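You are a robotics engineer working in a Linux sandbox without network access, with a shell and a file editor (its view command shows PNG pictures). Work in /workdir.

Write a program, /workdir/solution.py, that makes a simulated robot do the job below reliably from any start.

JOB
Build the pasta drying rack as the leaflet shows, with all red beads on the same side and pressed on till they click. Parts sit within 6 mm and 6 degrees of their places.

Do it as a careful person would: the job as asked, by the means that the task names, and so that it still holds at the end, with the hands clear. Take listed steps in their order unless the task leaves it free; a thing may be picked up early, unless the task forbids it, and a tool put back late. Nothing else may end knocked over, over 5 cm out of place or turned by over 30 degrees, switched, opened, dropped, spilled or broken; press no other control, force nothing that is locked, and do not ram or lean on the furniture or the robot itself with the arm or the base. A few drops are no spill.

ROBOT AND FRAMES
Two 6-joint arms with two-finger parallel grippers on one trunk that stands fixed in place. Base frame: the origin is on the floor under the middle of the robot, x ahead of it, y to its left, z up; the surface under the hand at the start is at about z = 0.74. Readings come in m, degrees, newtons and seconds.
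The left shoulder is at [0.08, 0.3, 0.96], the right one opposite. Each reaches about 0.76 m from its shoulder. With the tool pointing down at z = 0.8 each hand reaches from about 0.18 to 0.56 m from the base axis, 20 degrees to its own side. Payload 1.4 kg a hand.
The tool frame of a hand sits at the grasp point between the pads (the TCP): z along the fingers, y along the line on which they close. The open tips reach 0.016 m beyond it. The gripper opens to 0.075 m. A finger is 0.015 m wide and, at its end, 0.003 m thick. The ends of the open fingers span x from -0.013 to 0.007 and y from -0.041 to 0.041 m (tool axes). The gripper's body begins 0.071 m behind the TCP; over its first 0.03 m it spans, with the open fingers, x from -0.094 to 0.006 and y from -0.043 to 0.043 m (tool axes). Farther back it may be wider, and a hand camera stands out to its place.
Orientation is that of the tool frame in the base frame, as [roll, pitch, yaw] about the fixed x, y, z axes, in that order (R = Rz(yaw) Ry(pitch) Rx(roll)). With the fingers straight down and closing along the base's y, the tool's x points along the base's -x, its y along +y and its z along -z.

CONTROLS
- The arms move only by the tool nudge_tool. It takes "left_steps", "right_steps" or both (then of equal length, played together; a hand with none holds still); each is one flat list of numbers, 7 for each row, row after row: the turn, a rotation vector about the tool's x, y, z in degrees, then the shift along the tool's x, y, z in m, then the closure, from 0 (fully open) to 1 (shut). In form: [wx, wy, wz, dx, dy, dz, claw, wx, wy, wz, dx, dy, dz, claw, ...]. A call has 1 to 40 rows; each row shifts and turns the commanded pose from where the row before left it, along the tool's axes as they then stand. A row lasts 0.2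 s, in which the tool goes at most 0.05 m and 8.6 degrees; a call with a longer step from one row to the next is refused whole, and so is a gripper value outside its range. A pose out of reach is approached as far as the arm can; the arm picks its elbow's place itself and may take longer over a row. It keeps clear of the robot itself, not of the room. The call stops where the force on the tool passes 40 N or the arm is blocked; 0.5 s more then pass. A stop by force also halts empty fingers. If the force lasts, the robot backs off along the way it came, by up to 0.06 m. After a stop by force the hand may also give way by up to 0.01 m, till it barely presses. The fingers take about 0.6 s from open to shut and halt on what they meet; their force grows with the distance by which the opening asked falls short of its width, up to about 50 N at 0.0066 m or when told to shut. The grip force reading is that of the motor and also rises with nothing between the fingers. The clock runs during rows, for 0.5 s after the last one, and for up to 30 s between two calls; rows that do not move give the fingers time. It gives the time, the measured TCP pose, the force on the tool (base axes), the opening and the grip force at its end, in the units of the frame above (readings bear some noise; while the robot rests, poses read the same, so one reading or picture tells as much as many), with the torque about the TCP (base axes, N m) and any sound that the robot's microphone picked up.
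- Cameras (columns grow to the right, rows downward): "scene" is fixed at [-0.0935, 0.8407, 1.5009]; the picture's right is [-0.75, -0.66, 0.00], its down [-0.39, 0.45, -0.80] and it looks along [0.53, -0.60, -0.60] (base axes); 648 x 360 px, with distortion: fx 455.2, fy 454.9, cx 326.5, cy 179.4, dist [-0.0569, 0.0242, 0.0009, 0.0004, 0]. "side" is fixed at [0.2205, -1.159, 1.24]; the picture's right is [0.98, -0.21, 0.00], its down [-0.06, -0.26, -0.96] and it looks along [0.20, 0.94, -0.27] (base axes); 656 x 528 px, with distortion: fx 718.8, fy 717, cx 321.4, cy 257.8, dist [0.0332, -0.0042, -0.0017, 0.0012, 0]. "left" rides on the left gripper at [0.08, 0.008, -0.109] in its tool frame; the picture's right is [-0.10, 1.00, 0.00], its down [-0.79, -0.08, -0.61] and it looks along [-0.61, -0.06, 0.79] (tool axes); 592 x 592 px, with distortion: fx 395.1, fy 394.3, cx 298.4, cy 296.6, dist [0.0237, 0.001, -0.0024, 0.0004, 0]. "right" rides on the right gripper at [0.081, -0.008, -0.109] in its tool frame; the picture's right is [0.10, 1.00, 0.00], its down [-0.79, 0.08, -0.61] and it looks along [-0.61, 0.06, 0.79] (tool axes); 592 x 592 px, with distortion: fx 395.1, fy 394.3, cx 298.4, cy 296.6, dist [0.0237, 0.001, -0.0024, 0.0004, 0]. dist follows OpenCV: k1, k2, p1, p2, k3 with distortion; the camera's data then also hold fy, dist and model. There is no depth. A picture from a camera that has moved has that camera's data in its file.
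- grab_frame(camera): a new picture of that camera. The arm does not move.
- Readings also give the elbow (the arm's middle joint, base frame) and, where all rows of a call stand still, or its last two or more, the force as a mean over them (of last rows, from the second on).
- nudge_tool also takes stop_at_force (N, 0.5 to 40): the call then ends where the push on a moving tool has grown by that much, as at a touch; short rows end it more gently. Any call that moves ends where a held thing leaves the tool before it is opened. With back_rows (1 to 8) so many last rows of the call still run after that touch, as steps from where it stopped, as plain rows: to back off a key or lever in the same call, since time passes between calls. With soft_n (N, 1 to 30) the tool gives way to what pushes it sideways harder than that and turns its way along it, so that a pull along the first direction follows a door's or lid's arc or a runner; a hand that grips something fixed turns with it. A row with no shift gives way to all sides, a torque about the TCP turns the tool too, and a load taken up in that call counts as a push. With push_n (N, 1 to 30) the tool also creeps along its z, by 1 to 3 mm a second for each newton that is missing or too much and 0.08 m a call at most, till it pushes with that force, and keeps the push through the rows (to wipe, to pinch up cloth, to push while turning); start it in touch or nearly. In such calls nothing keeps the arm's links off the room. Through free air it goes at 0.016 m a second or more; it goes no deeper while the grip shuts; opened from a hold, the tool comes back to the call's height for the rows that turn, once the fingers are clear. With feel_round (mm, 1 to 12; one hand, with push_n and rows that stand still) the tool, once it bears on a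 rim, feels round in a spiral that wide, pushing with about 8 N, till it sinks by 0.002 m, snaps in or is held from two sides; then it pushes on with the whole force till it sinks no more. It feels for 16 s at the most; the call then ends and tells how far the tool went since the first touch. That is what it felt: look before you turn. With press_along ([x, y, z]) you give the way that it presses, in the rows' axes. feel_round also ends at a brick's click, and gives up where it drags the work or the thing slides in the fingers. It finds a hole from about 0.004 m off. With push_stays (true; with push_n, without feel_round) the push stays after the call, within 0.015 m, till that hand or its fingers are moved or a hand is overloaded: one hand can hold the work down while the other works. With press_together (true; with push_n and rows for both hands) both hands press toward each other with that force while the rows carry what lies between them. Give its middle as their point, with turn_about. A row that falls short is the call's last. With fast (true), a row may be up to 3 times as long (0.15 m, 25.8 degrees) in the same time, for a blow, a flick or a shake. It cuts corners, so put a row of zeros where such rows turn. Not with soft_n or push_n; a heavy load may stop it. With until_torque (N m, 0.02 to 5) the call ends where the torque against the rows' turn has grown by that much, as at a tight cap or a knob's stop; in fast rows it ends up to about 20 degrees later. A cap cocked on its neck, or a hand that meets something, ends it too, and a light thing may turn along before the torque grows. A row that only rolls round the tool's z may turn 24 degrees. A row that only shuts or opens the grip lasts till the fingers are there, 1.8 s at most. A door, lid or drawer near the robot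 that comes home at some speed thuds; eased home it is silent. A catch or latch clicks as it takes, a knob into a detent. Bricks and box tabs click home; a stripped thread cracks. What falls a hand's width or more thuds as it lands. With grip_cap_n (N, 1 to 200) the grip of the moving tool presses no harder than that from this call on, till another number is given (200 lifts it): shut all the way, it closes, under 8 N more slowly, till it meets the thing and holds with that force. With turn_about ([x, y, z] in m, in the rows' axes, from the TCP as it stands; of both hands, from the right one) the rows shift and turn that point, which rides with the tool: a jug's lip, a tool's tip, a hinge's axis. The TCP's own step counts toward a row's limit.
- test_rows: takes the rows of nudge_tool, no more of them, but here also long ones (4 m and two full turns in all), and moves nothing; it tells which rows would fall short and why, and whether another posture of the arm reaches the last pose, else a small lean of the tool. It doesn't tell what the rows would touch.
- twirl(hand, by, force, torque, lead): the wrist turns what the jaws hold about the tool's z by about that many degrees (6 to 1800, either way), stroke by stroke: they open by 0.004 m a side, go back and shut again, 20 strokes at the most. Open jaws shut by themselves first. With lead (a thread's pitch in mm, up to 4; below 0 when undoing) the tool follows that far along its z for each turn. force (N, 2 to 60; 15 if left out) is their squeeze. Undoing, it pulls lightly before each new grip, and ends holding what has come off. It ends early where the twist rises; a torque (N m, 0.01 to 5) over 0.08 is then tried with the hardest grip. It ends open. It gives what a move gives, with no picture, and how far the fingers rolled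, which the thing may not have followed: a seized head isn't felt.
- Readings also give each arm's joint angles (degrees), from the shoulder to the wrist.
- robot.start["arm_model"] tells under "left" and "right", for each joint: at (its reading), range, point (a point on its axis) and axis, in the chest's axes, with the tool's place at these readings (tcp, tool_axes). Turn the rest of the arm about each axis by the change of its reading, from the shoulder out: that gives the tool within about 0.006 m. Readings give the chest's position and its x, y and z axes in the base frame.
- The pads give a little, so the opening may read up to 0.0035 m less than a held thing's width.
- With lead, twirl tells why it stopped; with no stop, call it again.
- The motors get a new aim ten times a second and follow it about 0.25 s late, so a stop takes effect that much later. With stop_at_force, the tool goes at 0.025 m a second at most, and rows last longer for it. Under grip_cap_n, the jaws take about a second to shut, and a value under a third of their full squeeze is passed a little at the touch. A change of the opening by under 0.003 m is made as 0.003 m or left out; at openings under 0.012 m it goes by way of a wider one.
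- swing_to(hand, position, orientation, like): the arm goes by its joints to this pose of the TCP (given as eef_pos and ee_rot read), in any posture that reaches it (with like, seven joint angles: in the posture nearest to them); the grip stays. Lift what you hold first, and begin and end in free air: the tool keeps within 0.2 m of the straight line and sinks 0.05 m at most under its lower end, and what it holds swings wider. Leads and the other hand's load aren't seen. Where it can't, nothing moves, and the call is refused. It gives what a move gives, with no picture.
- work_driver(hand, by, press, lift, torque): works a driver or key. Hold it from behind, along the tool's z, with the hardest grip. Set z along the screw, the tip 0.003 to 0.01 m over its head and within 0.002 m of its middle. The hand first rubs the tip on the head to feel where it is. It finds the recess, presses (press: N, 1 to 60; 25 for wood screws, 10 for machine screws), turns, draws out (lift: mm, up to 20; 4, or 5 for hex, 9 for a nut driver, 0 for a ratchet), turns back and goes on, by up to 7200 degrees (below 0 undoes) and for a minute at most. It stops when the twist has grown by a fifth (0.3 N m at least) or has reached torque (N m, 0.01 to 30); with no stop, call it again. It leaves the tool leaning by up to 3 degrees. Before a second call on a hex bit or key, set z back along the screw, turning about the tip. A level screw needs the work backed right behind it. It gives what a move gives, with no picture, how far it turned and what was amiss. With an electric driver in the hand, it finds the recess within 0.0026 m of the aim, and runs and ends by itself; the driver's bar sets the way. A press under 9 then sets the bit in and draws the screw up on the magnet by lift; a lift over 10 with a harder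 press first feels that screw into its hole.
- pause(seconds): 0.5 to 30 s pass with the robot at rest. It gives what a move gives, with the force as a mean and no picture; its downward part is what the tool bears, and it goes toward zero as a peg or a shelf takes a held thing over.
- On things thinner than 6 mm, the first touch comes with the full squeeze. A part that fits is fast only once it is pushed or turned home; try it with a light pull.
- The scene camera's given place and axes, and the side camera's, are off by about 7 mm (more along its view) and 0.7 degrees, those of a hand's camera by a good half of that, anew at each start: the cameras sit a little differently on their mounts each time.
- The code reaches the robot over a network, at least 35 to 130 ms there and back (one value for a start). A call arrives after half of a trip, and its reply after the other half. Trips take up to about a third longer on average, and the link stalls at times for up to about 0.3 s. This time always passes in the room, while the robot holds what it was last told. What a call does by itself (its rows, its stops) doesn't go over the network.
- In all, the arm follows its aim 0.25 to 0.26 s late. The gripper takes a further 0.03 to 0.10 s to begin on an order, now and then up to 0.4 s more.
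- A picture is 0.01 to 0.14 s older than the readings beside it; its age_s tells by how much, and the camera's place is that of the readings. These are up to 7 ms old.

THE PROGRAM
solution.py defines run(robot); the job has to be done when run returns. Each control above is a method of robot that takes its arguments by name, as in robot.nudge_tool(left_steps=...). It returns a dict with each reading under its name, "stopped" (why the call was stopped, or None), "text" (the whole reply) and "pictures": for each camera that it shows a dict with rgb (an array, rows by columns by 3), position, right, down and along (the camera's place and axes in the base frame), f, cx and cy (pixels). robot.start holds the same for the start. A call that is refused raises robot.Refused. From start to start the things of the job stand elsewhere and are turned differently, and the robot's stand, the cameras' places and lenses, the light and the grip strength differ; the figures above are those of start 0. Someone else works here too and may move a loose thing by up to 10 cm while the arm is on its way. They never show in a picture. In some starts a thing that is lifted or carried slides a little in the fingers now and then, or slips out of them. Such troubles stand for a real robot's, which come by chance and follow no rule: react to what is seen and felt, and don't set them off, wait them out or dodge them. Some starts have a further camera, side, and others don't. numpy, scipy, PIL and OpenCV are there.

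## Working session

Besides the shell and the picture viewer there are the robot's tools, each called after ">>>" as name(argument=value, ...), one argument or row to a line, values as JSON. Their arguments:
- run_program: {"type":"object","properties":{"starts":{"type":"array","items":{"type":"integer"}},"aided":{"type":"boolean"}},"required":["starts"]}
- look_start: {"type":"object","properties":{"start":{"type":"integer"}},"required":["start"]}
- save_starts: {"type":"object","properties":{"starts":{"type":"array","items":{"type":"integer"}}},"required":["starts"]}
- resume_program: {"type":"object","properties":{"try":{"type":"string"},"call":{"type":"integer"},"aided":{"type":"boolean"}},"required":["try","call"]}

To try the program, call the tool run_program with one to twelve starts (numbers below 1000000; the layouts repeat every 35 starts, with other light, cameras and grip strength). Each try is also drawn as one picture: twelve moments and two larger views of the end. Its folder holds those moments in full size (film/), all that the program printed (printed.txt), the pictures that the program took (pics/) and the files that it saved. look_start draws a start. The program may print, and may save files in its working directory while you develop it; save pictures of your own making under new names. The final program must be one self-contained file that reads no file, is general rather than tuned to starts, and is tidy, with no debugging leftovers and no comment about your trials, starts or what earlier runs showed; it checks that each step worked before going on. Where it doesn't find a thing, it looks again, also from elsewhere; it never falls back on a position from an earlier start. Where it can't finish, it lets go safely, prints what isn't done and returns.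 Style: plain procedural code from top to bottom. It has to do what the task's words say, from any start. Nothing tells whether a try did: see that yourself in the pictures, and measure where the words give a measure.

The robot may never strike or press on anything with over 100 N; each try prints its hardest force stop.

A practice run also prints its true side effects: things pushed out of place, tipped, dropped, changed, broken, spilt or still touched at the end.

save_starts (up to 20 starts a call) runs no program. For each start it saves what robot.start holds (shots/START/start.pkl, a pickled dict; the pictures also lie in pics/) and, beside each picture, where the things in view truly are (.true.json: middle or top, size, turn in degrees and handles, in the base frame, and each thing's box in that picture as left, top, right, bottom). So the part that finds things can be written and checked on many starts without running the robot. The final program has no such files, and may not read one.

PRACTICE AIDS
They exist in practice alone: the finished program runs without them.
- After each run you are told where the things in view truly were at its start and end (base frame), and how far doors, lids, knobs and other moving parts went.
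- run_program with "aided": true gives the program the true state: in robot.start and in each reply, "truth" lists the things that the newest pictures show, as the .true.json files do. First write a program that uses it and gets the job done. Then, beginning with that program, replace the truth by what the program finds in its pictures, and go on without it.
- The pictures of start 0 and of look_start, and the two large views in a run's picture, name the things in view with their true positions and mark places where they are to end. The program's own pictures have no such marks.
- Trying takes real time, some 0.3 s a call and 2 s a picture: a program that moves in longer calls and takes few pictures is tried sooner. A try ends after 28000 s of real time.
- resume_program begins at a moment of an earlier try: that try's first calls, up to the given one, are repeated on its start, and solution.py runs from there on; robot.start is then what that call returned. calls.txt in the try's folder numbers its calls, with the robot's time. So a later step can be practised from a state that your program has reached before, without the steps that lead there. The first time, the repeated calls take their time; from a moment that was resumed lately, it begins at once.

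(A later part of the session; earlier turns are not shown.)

```bash
cd /workdir; cat > survey.py <<'E'
import json,glob,os,pickle
import numpy as np
for s in sorted(int(x) for x in os.listdir('shots')):
    if not os.path.exists(f'shots/{s}/start.pkl'): continue
    d=pickle.load(open(f'shots/{s}/start.pkl','rb'))
    th={}
    for f in glob.glob(f'shots/{s}/pics/*.true.json'):
        for t in json.load(open(f))['things']:
            th[(t['name'],tuple(t['centre']))]=t
    by={}
    for (n,c),t in th.items(): by.setdefault(n,[]).append(t)
    print('START',s,list(d['pictures']),d['left_eef_pos'],d['right_eef_pos'],d['chest position'],'scene',d['pictures']['scene']['position'], d['pictures']['scene']['f'],d['pictures']['left']['f'])
    for n,ts in sorted(by.items()):
        ts.sort(key=lambda t:t['centre'][1])
        print('   ',n,len(ts),ts[0]['size'],ts[0]['centre'],ts[-1]['centre'] if len(ts)>1 else '',[int(t['yaw']) for t in ts])
E
python3 survey.py
```

```text
START 0 ['scene', 'right', 'left', 'side'] [0.3043, 0.3047, 0.8817] [0.398, -0.3001, 0.8828] [-0.0001, -0.0, 0.9599] scene [-0.0935  0.8407  1.5009] 455.2 395.1
    drying rod 6 [0.023, 0.023, 0.26] [0.437, -0.308, 0.763] [0.467, -0.11, 0.763] [-99, -99, -99, -99, -99, -99]
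    end bead 6 [0.023, 0.023, 0.021] [0.381, -0.018, 0.757] [0.408, 0.251, 0.757] [-6, 174, 174, 174, 174, 174]
    flour tray 1 [0.156, 0.11, 0.018] [0.583, 0.586, 0.749]  [146]
    pasta rack foot 1 [0.27, 0.15, 0.052] [0.599, 0.105, 0.766]  [-130]
    rack upright 2 [0.016, 0.236, 0.23] [0.565, 0.313, 0.867] [0.574, 0.376, 0.867] [-98, -98]
START 1 ['scene', 'right', 'left', 'side'] [0.3789, 0.4074, 0.8825] [0.3969, -0.2989, 0.8831] [-0.0, -0.0, 0.96] scene [0.042  0.5157 1.8056] 455.2 395.1
    drying rod 6 [0.023, 0.023, 0.26] [0.507, -0.411, 0.763] [0.549, -0.216, 0.763] [-102, -102, -102, -102, -102, -102]
    end bead 6 [0.023, 0.023, 0.021] [0.363, -0.134, 0.757] [0.403, 0.133, 0.757] [-8, 171, 171, 171, 171, 171]
    flour tray 1 [0.156, 0.11, 0.018] [0.499, 0.494, 0.749]  [-41]
    pasta rack foot 1 [0.27, 0.15, 0.052] [0.58, -0.013, 0.766]  [87]
    rack upright 2 [0.016, 0.236, 0.23] [0.5, 0.238, 0.867] [0.514, 0.3, 0.867] [-103, -103]
START 2 ['scene', 'right', 'left', 'side'] [0.3046, 0.3042, 0.8818] [0.3968, -0.3009, 0.8826] [0.0001, 0.0001, 0.96] scene [0.1926 0.3311 1.933 ] 455.2 395.1
    drying rod 6 [0.023, 0.023, 0.26] [0.555, -0.339, 0.763] [0.497, -0.147, 0.763] [-73, -73, -73, -73, -73, -73]
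    end bead 6 [0.023, 0.023, 0.021] [0.375, -0.056, 0.757] [0.39, 0.213, 0.757] [-3, 176, 176, 176, 176, 176]
    flour tray 1 [0.156, 0.11, 0.018] [0.559, 0.541, 0.749]  [29]
    pasta rack foot 1 [0.27, 0.15, 0.052] [0.584, 0.116, 0.766]  [-105]
    rack upright 2 [0.016, 0.236, 0.23] [0.55, 0.313, 0.867] [0.55, 0.377, 0.867] [-90, -90]
START 3 ['scene', 'right', 'left', 'side'] [0.3058, 0.2997, 0.8819] [0.3978, -0.3023, 0.8827] [0.0002, 0.0, 0.9601] scene [0.0903 0.0651 1.9044] 455.2 395.1
    drying rod 6 [0.023, 0.023, 0.26] [0.494, -0.393, 0.763] [0.498, -0.193, 0.763] [-91, -91, -91, -91, -91, -91]
    end bead 6 [0.023, 0.023, 0.021] [0.378, 0.0, 0.757] [0.412, 0.268, 0.757] [-7, 172, 172, 172, 172, 172]
    flour tray 1 [0.156, 0.11, 0.018] [0.511, 0.496, 0.749]  [32]
    pasta rack foot 1 [0.27, 0.15, 0.052] [0.563, 0.044, 0.766]  [-96]
    rack upright 2 [0.016, 0.236, 0.23] [0.597, 0.272, 0.867] [0.565, 0.327, 0.867] [-60, -60]
START 4 ['scene', 'right', 'left', 'side'] [0.3847, 0.2248, 0.8906] [0.3961, -0.3045, 0.8829] [0.0, 0.0001, 0.9599] scene [0.152  0.6805 1.7839] 373.2 395.1
    drying rod 6 [0.023, 0.023, 0.26] [0.52, -0.339, 0.763] [0.528, -0.139, 0.763] [-92, -92, -92, -92, -92, -92]
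    end bead 6 [0.023, 0.023, 0.021] [0.314, -0.028, 0.757] [0.33, 0.241, 0.757] [-3, 176, 176, 176, 176, 176]
    flour tray 1 [0.156, 0.11, 0.018] [0.442, 0.553, 0.749]  [145]
    pasta rack foot 1 [0.27, 0.15, 0.052] [0.517, 0.115, 0.766]  [-109]
    rack upright 2 [0.016, 0.236, 0.23] [0.48, 0.329, 0.867] [0.478, 0.393, 0.867] [-89, -89]
START 5 ['scene', 'right', 'left', 'side'] [0.301, 0.2987, 0.887] [0.3964, -0.3054, 0.8827] [0.0, -0.0001, 0.9601] scene [ 0.1902 -0.0167  1.9433] 455.2 395.1
    drying rod 6 [0.023, 0.023, 0.26] [0.496, -0.318, 0.763] [0.552, -0.126, 0.763] [-106, -106, -106, -106, -106, -106]
    end bead 6 [0.023, 0.023, 0.021] [0.389, -0.014, 0.757] [0.402, 0.255, 0.757] [-2, 177, 177, 177, 177, 177]
    flour tray 1 [0.156, 0.11, 0.018] [0.622, 0.549, 0.749]  [2]
    pasta rack foot 1 [0.27, 0.15, 0.052] [0.573, 0.106, 0.766]  [-63]
    rack upright 2 [0.016, 0.236, 0.23] [0.532, 0.331, 0.867] [0.523, 0.394, 0.867] [-83, -83]
START 6 ['scene', 'right', 'left', 'side'] [0.3046, 0.305, 0.8821] [0.3968, -0.3007, 0.8827] [-0.0, 0.0001, 0.9601] scene [0.1129 0.1144 1.9464] 438.0 395.1
    drying rod 6 [0.023, 0.023, 0.26] [0.457, -0.367, 0.763] [0.403, -0.175, 0.763] [-74, -74, -74, -74, -74, -74]
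    end bead 6 [0.023, 0.023, 0.021] [0.34, -0.08, 0.757] [0.331, 0.19, 0.757] [2, -179, -179, -179, -179, -179]
    flour tray 1 [0.156, 0.11, 0.018] [0.467, 0.555, 0.749]  [11]
    pasta rack foot 1 [0.27, 0.15, 0.052] [0.543, 0.044, 0.766]  [-108]
    rack upright 2 [0.016, 0.236, 0.23] [0.549, 0.268, 0.867] [0.549, 0.332, 0.867] [-90, -90]
START 7 ['scene', 'right', 'left', 'side'] [0.3068, 0.2991, 0.8817] [0.3971, -0.3003, 0.8832] [-0.0, 0.0001, 0.9599] scene [0.2044 0.0843 1.9534] 436.1 395.1
    drying rod 6 [0.023, 0.023, 0.26] [0.455, -0.302, 0.763] [0.531, -0.117, 0.763] [-112, -112, -112, -112, -112, -112]
    end bead 6 [0.023, 0.023, 0.021] [0.398, 0.035, 0.757] [0.378, 0.304, 0.757] [4, -177, -177, -177, -177, -177]
    flour tray 1 [0.156, 0.11, 0.018] [0.524, 0.589, 0.749]  [-14]
    pasta rack foot 1 [0.27, 0.15, 0.052] [0.602, 0.061, 0.766]  [-176]
    rack upright 2 [0.016, 0.236, 0.23] [0.59, 0.331, 0.867] [0.57, 0.392, 0.867] [-72, -72]
START 8 ['scene', 'right', 'left', 'side'] [0.3964, 0.3001, 0.8829] [0.397, -0.3059, 0.8828] [-0.0002, -0.0, 0.9602] scene [ 0.8711 -1.0757  1.6111] 455.2 395.1
    drying rod 6 [0.023, 0.023, 0.26] [0.577, -0.408, 0.763] [0.534, -0.212, 0.763] [-78, -78, -78, -78, -78, -78]
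    end bead 6 [0.023, 0.023, 0.021] [0.505, -0.112, 0.757] [0.464, 0.155, 0.757] [9, -172, -172, -172, -172, -172]
    flour tray 1 [0.156, 0.11, 0.018] [0.555, 0.446, 0.749]  [-178]
    pasta rack foot 1 [0.27, 0.15, 0.052] [0.666, 0.017, 0.766]  [-81]
    rack upright 2 [0.016, 0.236, 0.23] [0.642, 0.229, 0.867] [0.635, 0.293, 0.867] [-84, -84]
START 10 ['scene', 'right', 'left', 'side'] [0.3991, 0.2963, 0.8832] [0.397, -0.3008, 0.8815] [-0.0001, 0.0001, 0.9599] scene [0.0947 0.0307 1.9614] 443.8 395.1
    drying rod 6 [0.023, 0.023, 0.26] [0.531, -0.3, 0.763] [0.537, -0.1, 0.763] [-92, -92, -92, -92, -92, -92]
    end bead 6 [0.023, 0.023, 0.021] [0.335, 0.024, 0.757] [0.33, 0.294, 0.757] [1, -180, -180, -180, -180, -180]
    flour tray 1 [0.156, 0.11, 0.018] [0.609, 0.61, 0.749]  [-92]
    pasta rack foot 1 [0.27, 0.15, 0.052] [0.505, 0.139, 0.766]  [-81]
    rack upright 2 [0.016, 0.236, 0.23] [0.53, 0.353, 0.867] [0.536, 0.419, 0.867] [-94, -94]
START 11 ['scene', 'right', 'left', 'side'] [0.3973, 0.2959, 0.8823] [0.3969, -0.3053, 0.8825] [0.0001, -0.0001, 0.9601] scene [-0.0132 -0.2417  1.7346] 352.2 395.1
    drying rod 6 [0.023, 0.023, 0.26] [0.507, -0.28, 0.763] [0.525, -0.081, 0.763] [-95, -95, -95, -95, -95, -95]
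    end bead 6 [0.023, 0.023, 0.021] [0.385, 0.073, 0.757] [0.352, 0.341, 0.757] [7, -174, -174, -174, -174, -174]
    flour tray 1 [0.156, 0.11, 0.018] [0.391, 0.601, 0.749]  [174]
    pasta rack foot 1 [0.27, 0.15, 0.052] [0.514, 0.147, 0.766]  [-86]
    rack upright 2 [0.016, 0.236, 0.23] [0.541, 0.412, 0.867] [0.534, 0.475, 0.867] [-84, -84]
START 12 ['scene', 'right', 'left', 'side'] [0.3975, 0.302, 0.883] [0.3959, -0.3032, 0.8827] [0.0, -0.0001, 0.96] scene [-0.2723 -0.5656  2.0377] 455.2 395.1
    drying rod 6 [0.023, 0.023, 0.26] [0.451, -0.488, 0.763] [0.429, -0.289, 0.763] [-84, -84, -84, -84, -84, -84]
    end bead 6 [0.023, 0.023, 0.021] [0.313, -0.098, 0.757] [0.294, 0.171, 0.757] [4, -177, -177, -177, -177, -177]
    flour tray 1 [0.156, 0.11, 0.018] [0.405, 0.401, 0.749]  [-34]
    pasta rack foot 1 [0.27, 0.15, 0.052] [0.477, -0.072, 0.766]  [-97]
    rack upright 2 [0.016, 0.236, 0.23] [0.493, 0.154, 0.867] [0.481, 0.217, 0.867] [-80, -80]
START 13 ['scene', 'right', 'left', 'side'] [0.3052, 0.2982, 0.8814] [0.3967, -0.3005, 0.8824] [-0.0001, -0.0001, 0.96] scene [0.7809 0.0502 1.9456] 424.3 395.1
    drying rod 6 [0.023, 0.023, 0.26] [0.532, -0.343, 0.763] [0.539, -0.144, 0.763] [-92, -92, -92, -92, -92, -92]
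    end bead 6 [0.023, 0.023, 0.021] [0.404, 0.067, 0.757] [0.392, 0.337, 0.757] [3, -178, -178, -178, -178, -178]
    flour tray 1 [0.156, 0.11, 0.018] [0.636, 0.557, 0.749]  [2]
    pasta rack foot 1 [0.27, 0.15, 0.052] [0.606, 0.101, 0.766]  [-179]
    rack upright 2 [0.016, 0.236, 0.23] [0.592, 0.332, 0.867] [0.566, 0.39, 0.867] [-65, -65]
START 14 ['scene', 'right', 'left', 'side'] [0.3046, 0.3021, 0.8813] [0.3962, -0.2997, 0.8826] [0.0001, -0.0, 0.96] scene [ 0.9202 -0.5927  1.5469] 367.6 395.1
    drying rod 6 [0.023, 0.023, 0.26] [0.461, -0.392, 0.763] [0.502, -0.196, 0.763] [-102, -102, -102, -102, -102, -102]
    end bead 6 [0.023, 0.023, 0.021] [0.388, -0.024, 0.757] [0.425, 0.244, 0.757] [-8, 171, 171, 171, 171, 171]
    flour tray 1 [0.156, 0.11, 0.018] [0.51, 0.439, 0.749]  [106]
    pasta rack foot 1 [0.27, 0.15, 0.052] [0.588, -0.001, 0.766]  [-85]
    rack upright 2 [0.016, 0.236, 0.23] [0.595, 0.22, 0.867] [0.617, 0.28, 0.867] [-110, -110]
START 15 ['scene', 'right', 'left', 'side'] [0.3058, 0.2998, 0.8572] [0.3962, -0.299, 0.8823] [-0.0, 0.0, 0.9601] scene [0.1854 0.3063 1.9357] 436.8 395.1
    drying rod 6 [0.023, 0.023, 0.26] [0.442, -0.476, 0.763] [0.526, -0.295, 0.763] [-115, -115, -115, -115, -115, -115]
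    end bead 6 [0.023, 0.023, 0.021] [0.321, -0.185, 0.757] [0.357, 0.082, 0.757] [-8, 171, 171, 171, 171, 171]
    flour tray 1 [0.156, 0.11, 0.018] [0.538, 0.432, 0.749]  [18]
    pasta rack foot 1 [0.27, 0.15, 0.052] [0.494, -0.05, 0.766]  [-83]
    rack upright 2 [0.016, 0.236, 0.23] [0.519, 0.192, 0.868] [0.529, 0.257, 0.867] [-109, -109]
START 16 ['scene', 'right', 'left', 'side'] [0.3057, 0.2958, 0.8846] [0.397, -0.2997, 0.8829] [-0.0, -0.0001, 0.9598] scene [ 0.0532 -0.9884  1.7787] 439.9 395.1
    drying rod 6 [0.023, 0.023, 0.26] [0.565, -0.471, 0.763] [0.548, -0.271, 0.763] [-85, -85, -85, -85, -85, -85]
    end bead 6 [0.023, 0.023, 0.021] [0.398, -0.186, 0.757] [0.39, 0.084, 0.757] [2, -179, -179, -179, -179, -179]
    flour tray 1 [0.156, 0.11, 0.018] [0.51, 0.438, 0.749]  [158]
    pasta rack foot 1 [0.27, 0.15, 0.052] [0.596, -0.061, 0.766]  [-44]
    rack upright 2 [0.016, 0.236, 0.23] [0.52, 0.192, 0.867] [0.533, 0.254, 0.867] [-102, -102]
START 17 ['scene', 'right', 'left', 'side'] [0.3051, 0.3031, 0.8819] [0.3975, -0.3053, 0.8828] [0.0001, -0.0, 0.96] scene [-0.0161 -1.1086  1.636 ] 455.2 395.1
    drying rod 6 [0.023, 0.023, 0.26] [0.553, -0.488, 0.763] [0.549, -0.288, 0.763] [-89, -89, -89, -89, -89, -89]
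    end bead 6 [0.023, 0.023, 0.021] [0.329, -0.12, 0.757] [0.376, 0.145, 0.757] [-10, 169, 169, 169, 169, 169]
    flour tray 1 [0.156, 0.11, 0.018] [0.463, 0.421, 0.749]  [55]
    pasta rack foot 1 [0.27, 0.15, 0.052] [0.515, -0.069, 0.766]  [-85]
    rack upright 2 [0.016, 0.236, 0.23] [0.558, 0.152, 0.867] [0.57, 0.214, 0.867] [-101, -101]
START 19 ['scene', 'right', 'left', 'side'] [0.305, 0.2991, 0.8816] [0.3984, -0.3015, 0.883] [0.0, 0.0002, 0.96] scene [0.0899 0.2308 1.8979] 418.2 395.1
    drying rod 6 [0.023, 0.023, 0.26] [0.61, -0.396, 0.763] [0.573, -0.199, 0.763] [-79, -79, -79, -79, -79, -79]
    end bead 6 [0.023, 0.023, 0.021] [0.357, -0.067, 0.757] [0.37, 0.202, 0.757] [-3, 176, 176, 176, 176, 176]
    flour tray 1 [0.156, 0.11, 0.018] [0.521, 0.509, 0.749]  [87]
    pasta rack foot 1 [0.27, 0.15, 0.052] [0.587, -0.001, 0.766]  [173]
    rack upright 2 [0.016, 0.236, 0.23] [0.574, 0.296, 0.867] [0.573, 0.36, 0.867] [-89, -89]
START 20 ['scene', 'right', 'left', 'side'] [0.3058, 0.3021, 0.8815] [0.3967, -0.3001, 0.8818] [-0.0001, -0.0001, 0.9599] scene [0.2584 0.1514 1.9612] 433.5 395.1
    drying rod 6 [0.023, 0.023, 0.26] [0.504, -0.346, 0.763] [0.497, -0.146, 0.763] [-88, -88, -88, -88, -88, -88]
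    end bead 6 [0.023, 0.023, 0.021] [0.412, -0.057, 0.757] [0.428, 0.212, 0.757] [-3, 176, 176, 176, 176, 176]
    flour tray 1 [0.156, 0.11, 0.018] [0.49, 0.554, 0.749]  [116]
    pasta rack foot 1 [0.27, 0.15, 0.052] [0.591, 0.06, 0.766]  [88]
    rack upright 2 [0.016, 0.236, 0.23] [0.538, 0.281, 0.867] [0.548, 0.344, 0.867] [-99, -99]
START 21 ['scene', 'right', 'left', 'side'] [0.3053, 0.2965, 0.8816] [0.3942, -0.3057, 0.8832] [-0.0, -0.0, 0.9598] scene [0.0348 1.1205 1.6277] 455.2 395.1
    drying rod 6 [0.023, 0.023, 0.26] [0.473, -0.438, 0.763] [0.545, -0.251, 0.763] [-111, -111, -111, -111, -111, -111]
    end bead 6 [0.023, 0.023, 0.021] [0.341, -0.169, 0.757] [0.311, 0.099, 0.757] [7, -174, -174, -174, -174, -174]
    flour tray 1 [0.156, 0.11, 0.018] [0.399, 0.435, 0.749]  [-95]
    pasta rack foot 1 [0.27, 0.15, 0.052] [0.506, -0.007, 0.766]  [-93]
    rack upright 2 [0.016, 0.236, 0.23] [0.552, 0.218, 0.867] [0.555, 0.282, 0.867] [-93, -93]
START 22 ['scene', 'right', 'left', 'side'] [0.3051, 0.2963, 0.885] [0.3976, -0.3004, 0.8829] [-0.0001, 0.0, 0.96] scene [0.1411 0.2626 1.9376] 455.2 395.1
    drying rod 6 [0.023, 0.023, 0.26] [0.481, -0.404, 0.763] [0.409, -0.217, 0.763] [-69, -69, -69, -69, -69, -69]
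    end bead 6 [0.023, 0.023, 0.021] [0.358, -0.105, 0.757] [0.362, 0.165, 0.757] [-1, 179, 179, 179, 179, 179]
    flour tray 1 [0.156, 0.11, 0.018] [0.517, 0.459, 0.749]  [45]
    pasta rack foot 1 [0.27, 0.15, 0.052] [0.525, 0.003, 0.766]  [-96]
    rack upright 2 [0.016, 0.236, 0.23] [0.574, 0.21, 0.867] [0.575, 0.274, 0.867] [-91, -91]
START 23 ['scene', 'right', 'left', 'side'] [0.3048, 0.2993, 0.8817] [0.3967, -0.3008, 0.8823] [-0.0, -0.0002, 0.96] scene [0.662  0.118  2.0065] 423.7 395.1
    drying rod 6 [0.023, 0.023, 0.26] [0.493, -0.326, 0.763] [0.579, -0.146, 0.763] [-116, -116, -116, -116, -116, -116]
    end bead 6 [0.023, 0.023, 0.021] [0.4, 0.07, 0.757] [0.41, 0.34, 0.757] [-2, 177, 177, 177, 177, 177]
    flour tray 1 [0.156, 0.11, 0.018] [0.56, 0.604, 0.749]  [135]
    pasta rack foot 1 [0.27, 0.15, 0.052] [0.59, 0.041, 0.766]  [-1]
    rack upright 2 [0.016, 0.236, 0.23] [0.623, 0.324, 0.867] [0.591, 0.379, 0.867] [-59, -59]
START 24 ['scene', 'right', 'left', 'side'] [0.3051, 0.2982, 0.8817] [0.3975, -0.3007, 0.8826] [0.0, 0.0, 0.9599] scene [ 0.9223 -0.3412  1.7737] 398.1 395.1
    drying rod 6 [0.023, 0.023, 0.26] [0.533, -0.394, 0.763] [0.567, -0.197, 0.763] [-100, -100, -100, -100, -100, -100]
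    end bead 6 [0.023, 0.023, 0.021] [0.41, -0.112, 0.757] [0.377, 0.156, 0.757] [7, -174, -174, -174, -174, -174]
    flour tray 1 [0.156, 0.11, 0.018] [0.502, 0.535, 0.749]  [69]
    pasta rack foot 1 [0.27, 0.15, 0.052] [0.606, 0.045, 0.766]  [-116]
    rack upright 2 [0.016, 0.236, 0.23] [0.578, 0.297, 0.867] [0.599, 0.357, 0.867] [-109, -109]
START 25 ['scene', 'right', 'left', 'side'] [0.3771, 0.4137, 0.8852] [0.3965, -0.3046, 0.8824] [0.0, 0.0001, 0.96] scene [-0.1584 -0.6092  1.9832] 455.2 395.1
    drying rod 6 [0.023, 0.023, 0.26] [0.427, -0.394, 0.763] [0.439, -0.195, 0.763] [-94, -94, -94, -94, -94, -94]
    end bead 6 [0.023, 0.023, 0.021] [0.317, -0.092, 0.757] [0.347, 0.177, 0.757] [-6, 173, 173, 173, 173, 173]
    flour tray 1 [0.156, 0.11, 0.018] [0.376, 0.552, 0.749]  [-127]
    pasta rack foot 1 [0.27, 0.15, 0.052] [0.51, 0.058, 0.766]  [-80]
    rack upright 2 [0.016, 0.236, 0.23] [0.422, 0.259, 0.867] [0.423, 0.323, 0.867] [-91, -91]
START 26 ['scene', 'right', 'left', 'side'] [0.305, 0.3002, 0.8816] [0.3967, -0.3035, 0.8826] [-0.0, 0.0, 0.9601] scene [ 0.2339 -0.0139  1.9601] 394.4 395.1
    drying rod 6 [0.023, 0.023, 0.26] [0.594, -0.381, 0.763] [0.528, -0.192, 0.763] [-71, -71, -71, -71, -71, -71]
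    end bead 6 [0.023, 0.023, 0.021] [0.362, -0.073, 0.757] [0.354, 0.197, 0.757] [2, -179, -179, -179, -179, -179]
    flour tray 1 [0.156, 0.11, 0.018] [0.455, 0.516, 0.749]  [112]
    pasta rack foot 1 [0.27, 0.15, 0.052] [0.535, 0.07, 0.766]  [-99]
    rack upright 2 [0.016, 0.236, 0.23] [0.548, 0.272, 0.867] [0.558, 0.335, 0.867] [-99, -99]
START 27 ['scene', 'right', 'left', 'side'] [0.3053, 0.3049, 0.8827] [0.3964, -0.3002, 0.8826] [0.0001, -0.0002, 0.9599] scene [ 0.9155 -0.8919  1.6666] 455.2 395.1
    drying rod 6 [0.023, 0.023, 0.26] [0.538, -0.311, 0.763] [0.495, -0.116, 0.763] [-78, -78, -78, -78, -78, -78]
    end bead 6 [0.023, 0.023, 0.021] [0.406, 0.096, 0.757] [0.411, 0.366, 0.757] [-1, 178, 178, 178, 178, 178]
    flour tray 1 [0.156, 0.11, 0.018] [0.429, 0.532, 0.749]  [-81]
    pasta rack foot 1 [0.27, 0.15, 0.052] [0.581, 0.089, 0.766]  [180]
    rack upright 2 [0.016, 0.236, 0.23] [0.604, 0.248, 0.867] [0.589, 0.31, 0.867] [-77, -77]
START 28 ['scene', 'right', 'left', 'side'] [0.3048, 0.3004, 0.8819] [0.3972, -0.301, 0.8817] [-0.0001, 0.0001, 0.96] scene [-0.0355 -0.2021  1.7581] 362.7 395.1
    drying rod 6 [0.023, 0.023, 0.26] [0.454, -0.319, 0.763] [0.418, -0.123, 0.763] [-80, -80, -80, -80, -80, -80]
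    end bead 6 [0.023, 0.023, 0.021] [0.318, 0.051, 0.757] [0.354, 0.319, 0.757] [-7, 172, 172, 172, 172, 172]
    flour tray 1 [0.156, 0.11, 0.018] [0.428, 0.504, 0.749]  [-158]
    pasta rack foot 1 [0.27, 0.15, 0.052] [0.526, 0.094, 0.766]  [110]
    rack upright 2 [0.016, 0.236, 0.23] [0.527, 0.3, 0.867] [0.529, 0.363, 0.867] [-92, -92]
START 29 ['scene', 'right', 'left', 'side'] [0.3985, 0.2951, 0.8841] [0.3972, -0.298, 0.8824] [-0.0001, -0.0001, 0.96] scene [ 0.8644 -0.4192  1.6961] 379.3 395.1
    drying rod 6 [0.023, 0.023, 0.26] [0.489, -0.248, 0.763] [0.512, -0.049, 0.763] [-97, -97, -97, -97, -97, -97]
    end bead 6 [0.023, 0.023, 0.021] [0.377, 0.117, 0.757] [0.41, 0.385, 0.757] [-7, 172, 172, 172, 172, 172]
    flour tray 1 [0.156, 0.11, 0.018] [0.621, 0.613, 0.749]  [117]
    pasta rack foot 1 [0.27, 0.15, 0.052] [0.565, 0.137, 0.766]  [-92]
    rack upright 2 [0.016, 0.236, 0.23] [0.623, 0.35, 0.867] [0.607, 0.412, 0.867] [-75, -75]
START 30 ['scene', 'right', 'left', 'side'] [0.3977, 0.2971, 0.8818] [0.3966, -0.3001, 0.883] [0.0, 0.0001, 0.9599] scene [-0.1407 -0.2838  1.7887] 357.4 395.1
    drying rod 6 [0.023, 0.023, 0.26] [0.189, -0.533, 0.763] [0.334, -0.395, 0.763] [-136, -136, -136, -136, -136, -136]
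    end bead 6 [0.023, 0.023, 0.021] [0.215, -0.216, 0.757] [0.398, -0.018, 0.757] [-42, 137, 137, 137, 137, 137]
    flour tray 1 [0.156, 0.11, 0.018] [0.767, 0.169, 0.749]  [41]
    pasta rack foot 1 [0.27, 0.15, 0.052] [0.502, -0.191, 0.766]  [-41]
    rack upright 2 [0.016, 0.236, 0.23] [0.549, 0.0, 0.867] [0.584, 0.053, 0.867] [-123, -123]
START 31 ['scene', 'right', 'left', 'side'] [0.3978, 0.299, 0.8829] [0.3975, -0.3056, 0.8829] [-0.0001, 0.0001, 0.9599] scene [ 0.2014 -0.2239  1.9708] 433.0 395.1
    drying rod 6 [0.023, 0.023, 0.26] [0.597, -0.447, 0.763] [0.566, -0.249, 0.763] [-81, -81, -81, -81, -81, -81]
    end bead 6 [0.023, 0.023, 0.021] [0.47, -0.136, 0.757] [0.475, 0.134, 0.757] [-1, 178, 178, 178, 178, 178]
    flour tray 1 [0.156, 0.11, 0.018] [0.728, 0.496, 0.749]  [70]
    pasta rack foot 1 [0.27, 0.15, 0.052] [0.628, -0.017, 0.766]  [-96]
    rack upright 2 [0.016, 0.236, 0.23] [0.642, 0.211, 0.867] [0.628, 0.274, 0.867] [-77, -77]
START 32 ['scene', 'right', 'left', 'side'] [0.3048, 0.2983, 0.8816] [0.3978, -0.3002, 0.8826] [0.0001, -0.0, 0.9599] scene [ 0.7566 -0.6983  2.0781] 455.2 395.1
    drying rod 6 [0.023, 0.023, 0.26] [0.451, -0.361, 0.763] [0.5, -0.167, 0.763] [-104, -104, -104, -104, -104, -104]
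    end bead 6 [0.023, 0.023, 0.021] [0.372, -0.079, 0.757] [0.312, 0.184, 0.757] [13, -168, -168, -168, -168, -168]
    flour tray 1 [0.156, 0.11, 0.018] [0.639, 0.446, 0.749]  [179]
    pasta rack foot 1 [0.27, 0.15, 0.052] [0.508, 0.037, 0.766]  [99]
    rack upright 2 [0.016, 0.236, 0.23] [0.548, 0.24, 0.867] [0.541, 0.304, 0.867] [-84, -84]
START 33 ['scene', 'right', 'left', 'side'] [0.3057, 0.3006, 0.8816] [0.3978, -0.3001, 0.8829] [0.0001, 0.0001, 0.96] scene [0.7281 0.8282 1.5309] 317.2 395.1
    drying rod 6 [0.023, 0.023, 0.26] [0.521, -0.382, 0.763] [0.493, -0.184, 0.763] [-82, -82, -82, -82, -82, -82]
    end bead 6 [0.023, 0.023, 0.021] [0.347, 0.037, 0.757] [0.368, 0.307, 0.757] [-4, 175, 175, 175, 175, 175]
    flour tray 1 [0.156, 0.11, 0.018] [0.507, 0.49, 0.749]  [-3]
    pasta rack foot 1 [0.27, 0.15, 0.052] [0.499, 0.057, 0.766]  [-97]
    rack upright 2 [0.016, 0.236, 0.23] [0.565, 0.263, 0.867] [0.558, 0.326, 0.867] [-84, -84]
START 44 ['scene', 'right', 'left', 'side'] [0.4833, 0.193, 0.8839] [0.3969, -0.3036, 0.8823] [0.0, 0.0001, 0.96] scene [-0.4281 -0.7695  1.6197] 455.2 395.1
    drying rod 6 [0.023, 0.023, 0.26] [0.36, -0.295, 0.763] [0.354, -0.095, 0.763] [-88, -88, -88, -88, -88, -88]
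    end bead 6 [0.023, 0.023, 0.021] [0.274, 0.007, 0.757] [0.261, 0.277, 0.757] [3, -178, -178, -178, -178, -178]
    flour tray 1 [0.156, 0.11, 0.018] [0.482, 0.593, 0.749]  [41]
    pasta rack foot 1 [0.27, 0.15, 0.052] [0.506, 0.1, 0.766]  [-106]
    rack upright 2 [0.016, 0.236, 0.23] [0.481, 0.316, 0.867] [0.457, 0.375, 0.867] [-68, -68]
START 53 ['scene', 'right', 'left', 'side'] [0.3076, 0.2979, 0.883] [0.3975, -0.3045, 0.8827] [0.0, 0.0001, 0.96] scene [-0.3478 -0.6893  1.8289] 455.2 395.1
    drying rod 6 [0.023, 0.023, 0.26] [0.459, -0.328, 0.763] [0.518, -0.137, 0.763] [-107, -107, -107, -107, -107, -107]
    end bead 6 [0.023, 0.023, 0.021] [0.311, -0.022, 0.757] [0.343, 0.246, 0.757] [-7, 173, 173, 173, 173, 173]
    flour tray 1 [0.156, 0.11, 0.018] [0.604, 0.57, 0.749]  [-166]
    pasta rack foot 1 [0.27, 0.15, 0.052] [0.514, 0.09, 0.766]  [-97]
    rack upright 2 [0.016, 0.236, 0.23] [0.488, 0.344, 0.867] [0.505, 0.406, 0.867] [-106, -105]
```

```bash
cd /workdir; mkdir -p tmp; python3 -c "
import cv2,numpy as np
ims=[]
for s in [1,2,3,5,6,7,10,13,15,19,20,30]:
    ims.append(cv2.imread(f'shots/{s}/pics/000_scene.png'))
print([i.shape for i in ims])
cv2.imwrite('tmp/m.png',np.vstack([np.hstack(ims[i:i+3]) for i in range(0,12,3)]))
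im=cv2.imread('shots/1/pics/000_side.png')
cv2.imwrite('tmp/a.png',cv2.resize(im[120:500,260:640],None,fx=3.5,fy=3.5,interpolation=cv2.INTER_CUBIC))
"
```

```text
[(360, 648, 3), (360, 648, 3), (360, 648, 3), (360, 648, 3), (360, 648, 3), (360, 648, 3), (360, 648, 3), (360, 648, 3), (360, 648, 3), (360, 648, 3), (360, 648, 3), (360, 648, 3)]
```

View /workdir/tmp/m.png

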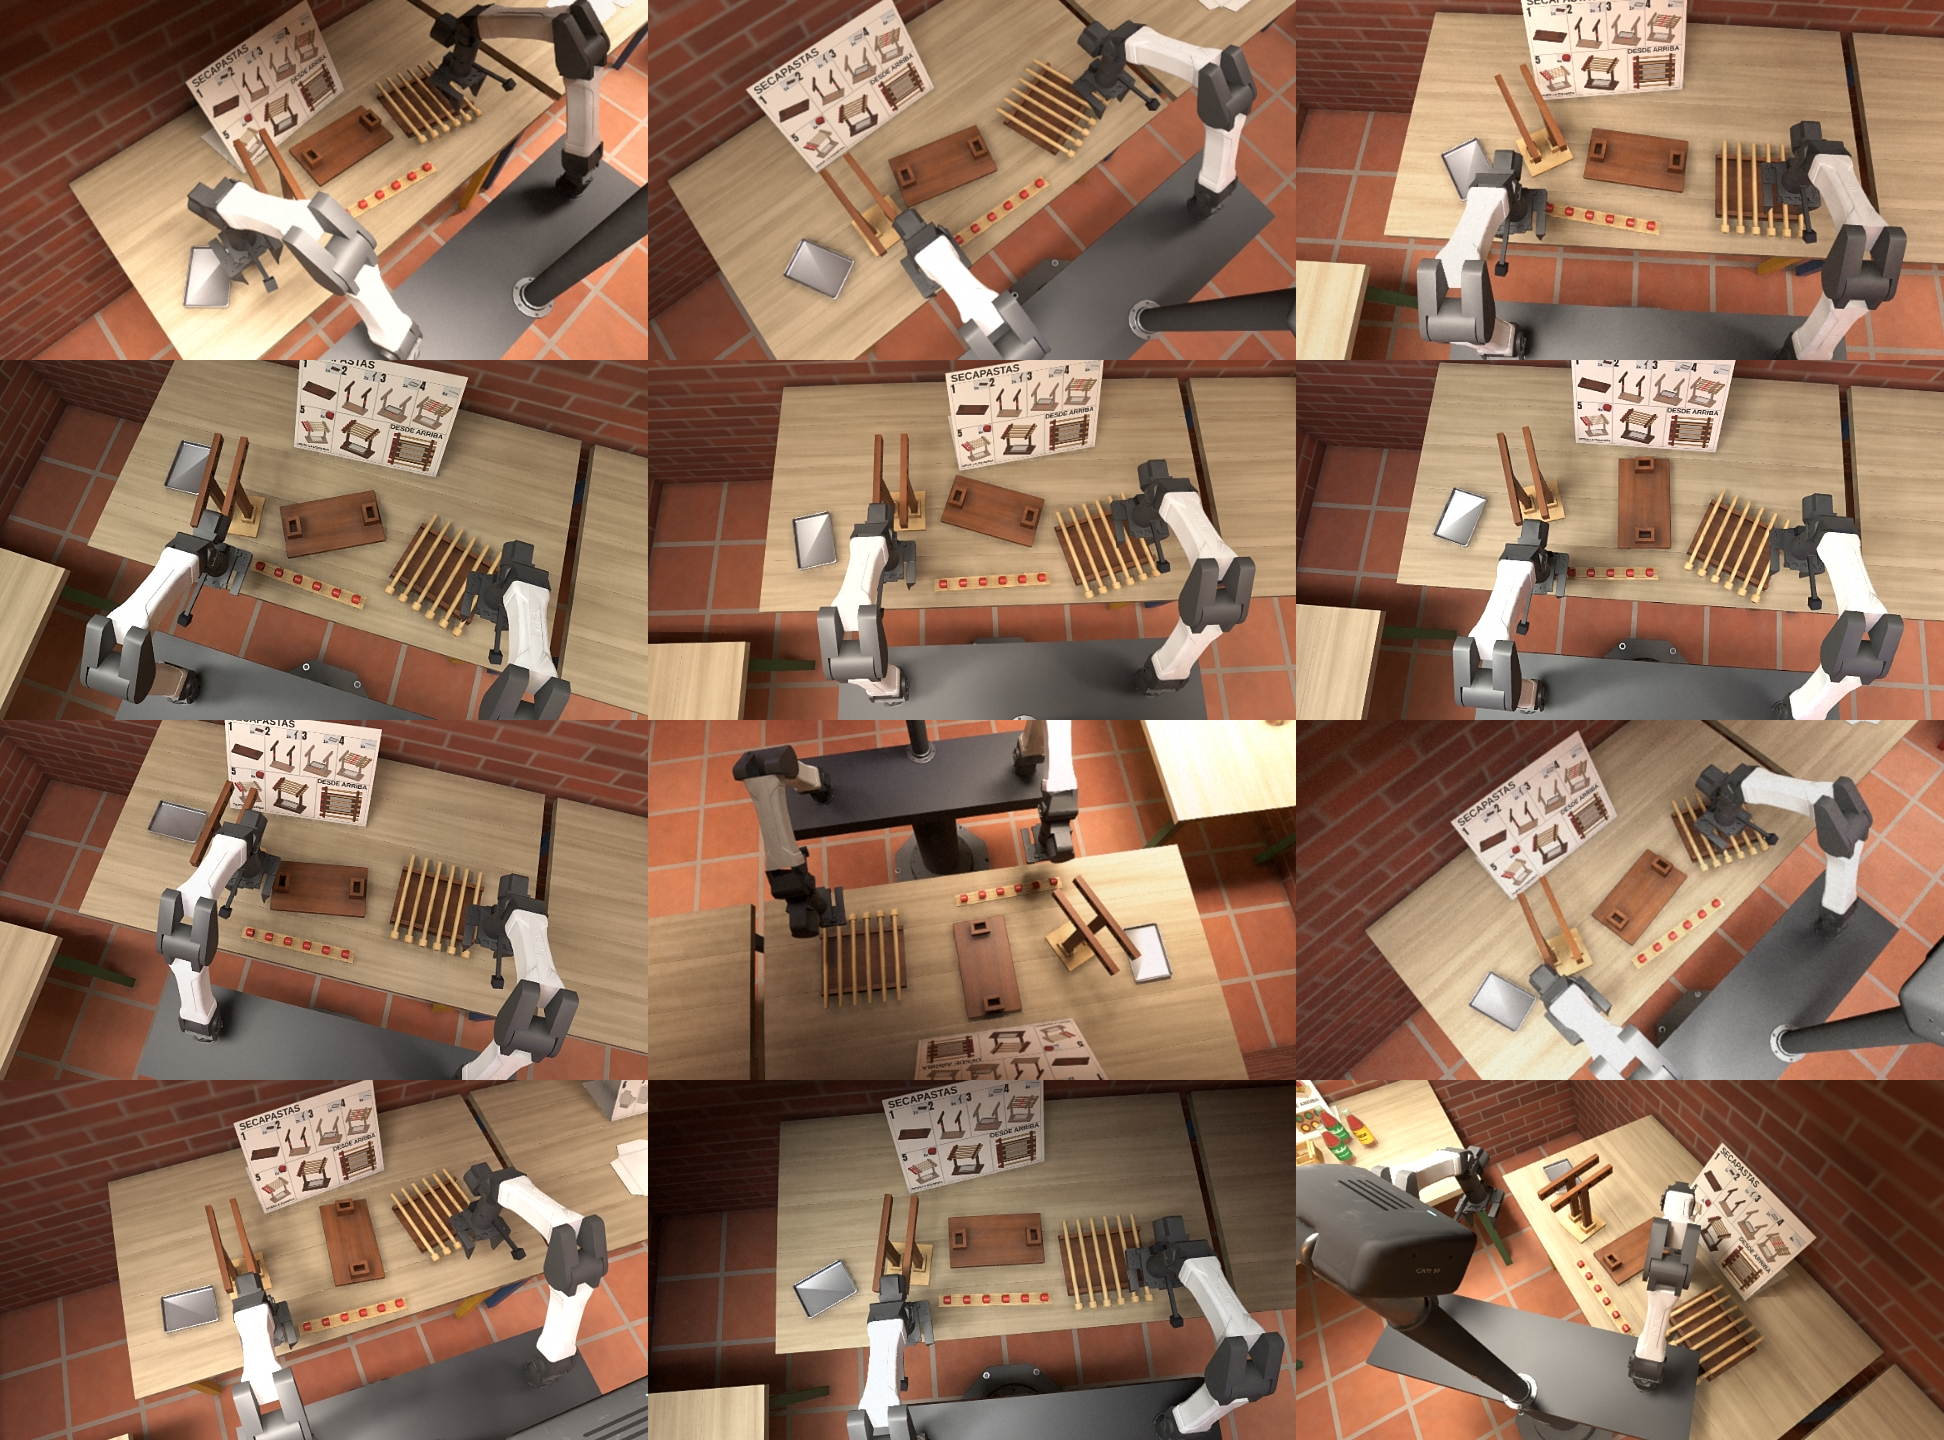

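View /workdir/tmp/a.png

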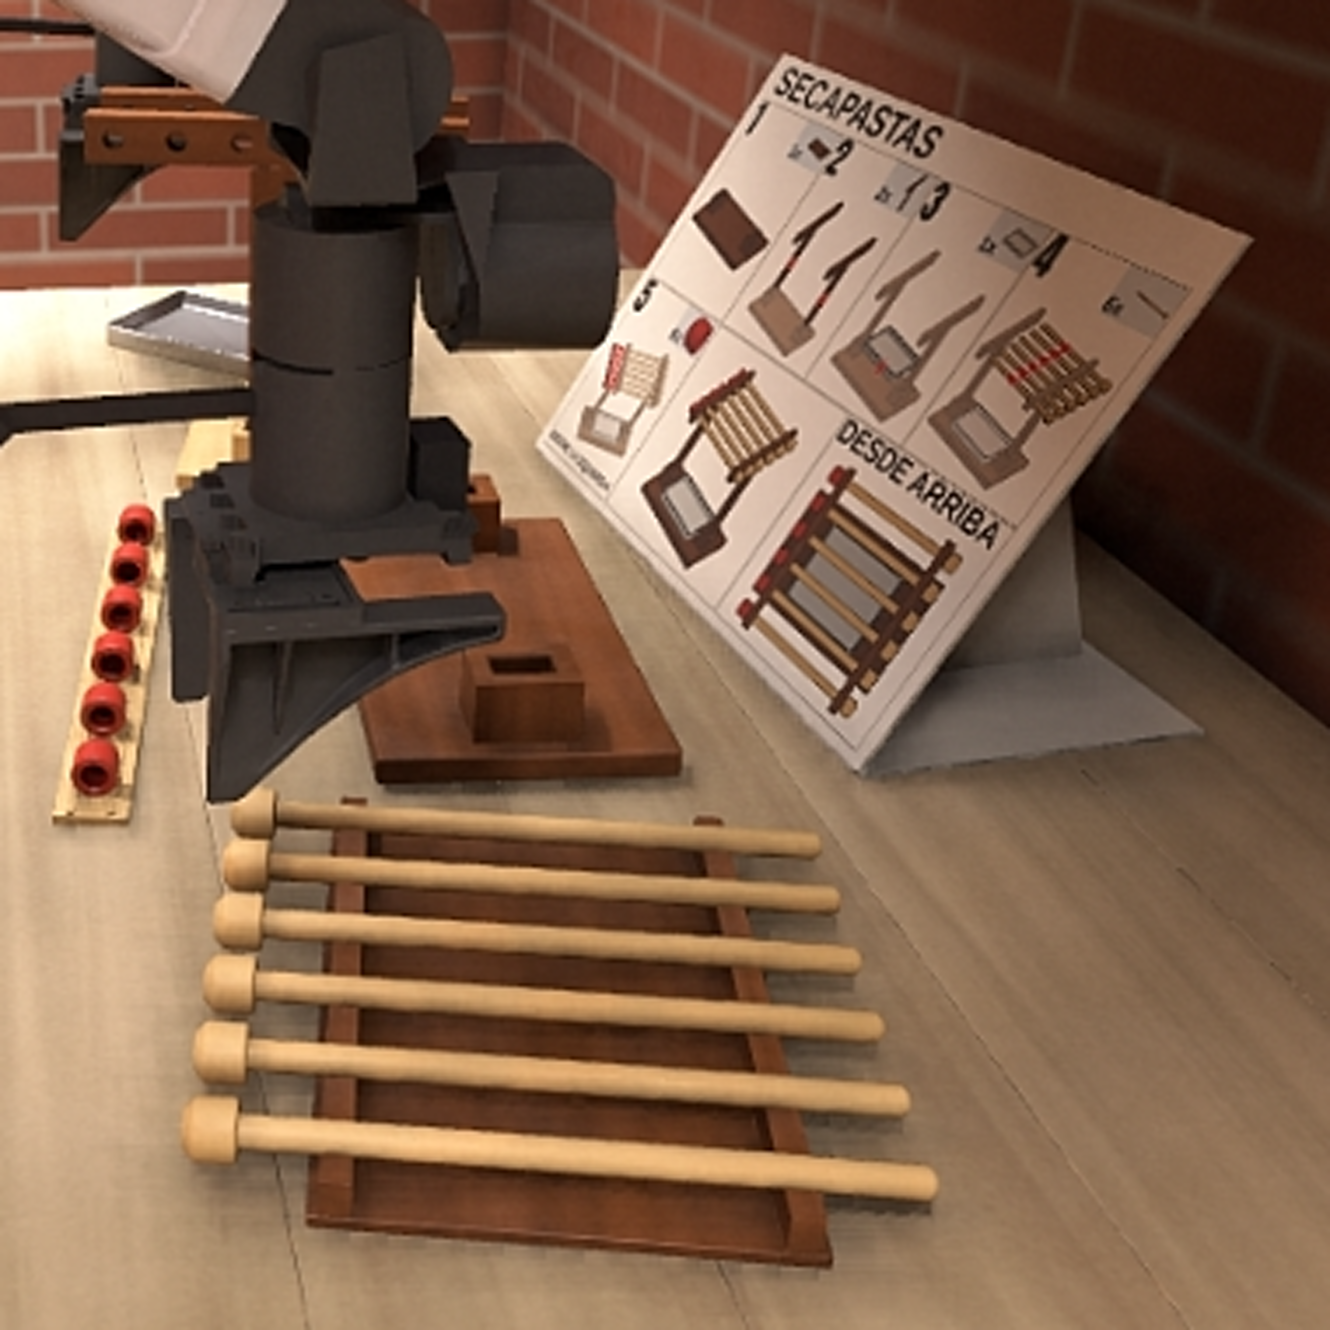

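```bash
cd /workdir; cat > kin0.py <<'E'
import pickle,numpy as np
from scipy.spatial.transform import Rotation as Rot
np.set_printoptions(precision=4,suppress=True,linewidth=160)
for s in [0,1,4,30]:
  d=pickle.load(open(f'shots/{s}/start.pkl','rb'))
  for h in ['left','right']:
    m=d['arm_model'][h]
    # bring to the zero configuration
    P=np.array(m['point']);A=np.array(m['axis']);tcp=np.array(m['tcp']);Rt=np.array(m['tool_axes']).T
    q0=np.array([0,0,0,90,0,90,0.])
    dq=q0-np.array(m['at'])
    for j in range(6,-1,-1):
        if not A[j].any(): continue
        R=Rot.from_rotvec(A[j]/np.linalg.norm(A[j])*np.radians(dq[j])).as_matrix()
        for k in range(j+1,7):
            P[k]=P[j]+R@(P[k]-P[j]);A[k]=R@A[k]
        tcp=P[j]+R@(tcp-P[j]);Rt=R@Rt
    print(s,h,tcp)
    if s==0: print(np.hstack([P,A]));print(Rt)
for s in range(6):
  d=pickle.load(open(f'shots/{s}/start.pkl','rb'))
  for h in ['left','right']:
    p=d['pictures'][h];R=Rot.from_euler('xyz',d[h+'_ee_rot'],degrees=True).as_matrix()
    print(s,h,R.T@(p['position']-d[h+'_eef_pos']),R.T@p['along'],R.T@p['right'],p['f'],p['cx'],p['cy'],p['dist'],p['rgb'].shape)
E
python3 kin0.py; python3 -c "
import scipy,cv2,numpy,PIL;print(scipy.__version__,cv2.__version__,numpy.__version__,PIL.__version__)
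import matplotlib"
```

```text
0 left [0.5652 0.3001 0.28  ]
[[ 0.06    0.3    -0.0409  0.      0.     -1.    ]
 [ 0.08    0.3     0.     -0.0001  1.      0.    ]
 [ 0.08    0.3     0.      0.      0.      0.    ]
 [ 0.0801  0.3     0.264  -0.0001  1.      0.    ]
 [ 0.325   0.3     0.3239 -0.0001  1.     -0.    ]
 [ 0.399   0.3     0.3635 -0.0001 -0.      1.    ]
 [ 0.4343  0.3     0.324  -1.     -0.0001 -0.0001]]
[[ 0.     -0.0001  1.    ]
 [ 0.      1.      0.0001]
 [-1.      0.      0.0001]]
0 right [ 0.5653 -0.3     0.2801]
[[ 0.06   -0.3    -0.0409  0.      0.      1.    ]
 [ 0.08   -0.3     0.     -0.      1.      0.    ]
 [ 0.08   -0.3     0.      0.      0.      0.    ]
 [ 0.08   -0.3     0.264  -0.      1.     -0.    ]
 [ 0.325  -0.2999  0.324  -0.      1.     -0.    ]
 [ 0.399  -0.3     0.3635 -0.0001 -0.     -1.    ]
 [ 0.4343 -0.3     0.3241  1.      0.     -0.0001]]
[[-0.0001  0.      1.    ]
 [-0.      1.      0.    ]
 [-1.     -0.     -0.0001]]
1 left [0.5653 0.2999 0.2801]
1 right [ 0.5653 -0.3     0.2801]
4 left [0.5654 0.3    0.28  ]
4 right [ 0.5653 -0.3     0.2801]
30 left [0.5653 0.3001 0.2801]
30 right [ 0.5653 -0.3     0.2799]
0 left [ 0.0791  0.0076 -0.1095] [-0.6089 -0.0593  0.7909] [-0.0981  0.9952 -0.001 ] 395.1 298.4 296.6 [ 0.0237  0.001  -0.0024  0.0004  0.    ] (592, 592, 3)
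0 right [ 0.0811 -0.0087 -0.11  ] [-0.6095  0.0594  0.7905] [0.0969 0.9953 0.    ] 395.1 298.4 296.6 [ 0.0237  0.001  -0.0024  0.0004  0.    ] (592, 592, 3)
1 left [ 0.0804  0.0076 -0.1095] [-0.6086 -0.0606  0.7911] [-0.0973  0.9952  0.0015] 395.1 298.4 296.6 [ 0.0237  0.001  -0.0024  0.0004  0.    ] (592, 592, 3)
1 right [ 0.0787 -0.0077 -0.1079] [-0.6089  0.0584  0.7911] [0.0971 0.9952 0.0012] 395.1 298.4 296.6 [ 0.0237  0.001  -0.0024  0.0004  0.    ] (592, 592, 3)
2 left [ 0.08    0.0071 -0.1097] [-0.6094 -0.0587  0.7907] [-0.0988  0.9951 -0.0023] 395.1 298.4 296.6 [ 0.0237  0.001  -0.0024  0.0004  0.    ] (592, 592, 3)
2 right [ 0.0806 -0.0081 -0.1106] [-0.6091  0.0605  0.7908] [ 0.0973  0.9953 -0.0012] 395.1 298.4 296.6 [ 0.0237  0.001  -0.0024  0.0004  0.    ] (592, 592, 3)
3 left [ 0.0808  0.0078 -0.1095] [-0.6093 -0.0583  0.7908] [-0.0963  0.9954 -0.0009] 395.1 298.4 296.6 [ 0.0237  0.001  -0.0024  0.0004  0.    ] (592, 592, 3)
3 right [ 0.0804 -0.0074 -0.1105] [-0.6093  0.0612  0.7905] [ 0.0994  0.9951 -0.0004] 395.1 298.4 296.6 [ 0.0237  0.001  -0.0024  0.0004  0.    ] (592, 592, 3)
4 left [ 0.0795  0.0072 -0.1096] [-0.6099 -0.0594  0.7902] [-0.0968  0.9953  0.0001] 395.1 298.4 296.6 [ 0.0237  0.001  -0.0024  0.0004  0.    ] (592, 592, 3)
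4 right [ 0.08   -0.0083 -0.1102] [-0.6104  0.0588  0.7899] [0.097  0.9953 0.0009] 395.1 298.4 296.6 [ 0.0237  0.001  -0.0024  0.0004  0.    ] (592, 592, 3)
5 left [ 0.0802  0.0075 -0.1093] [-0.6098 -0.0607  0.7903] [-0.0982  0.9952  0.0006] 395.1 298.4 296.6 [ 0.0237  0.001  -0.0024  0.0004  0.    ] (592, 592, 3)
5 right [ 0.0803 -0.0082 -0.1101] [-0.6097  0.0591  0.7904] [0.0976 0.9952 0.0008] 395.1 298.4 296.6 [ 0.0237  0.001  -0.0024  0.0004  0.    ] (592, 592, 3)
1.16.1 4.12.0 2.3.5 12.3.0Traceback (most recent call last):
  File "<string>", line 3, in <module>
    import matplotlib
ModuleNotFoundError: No module named 'matplotlib'
```

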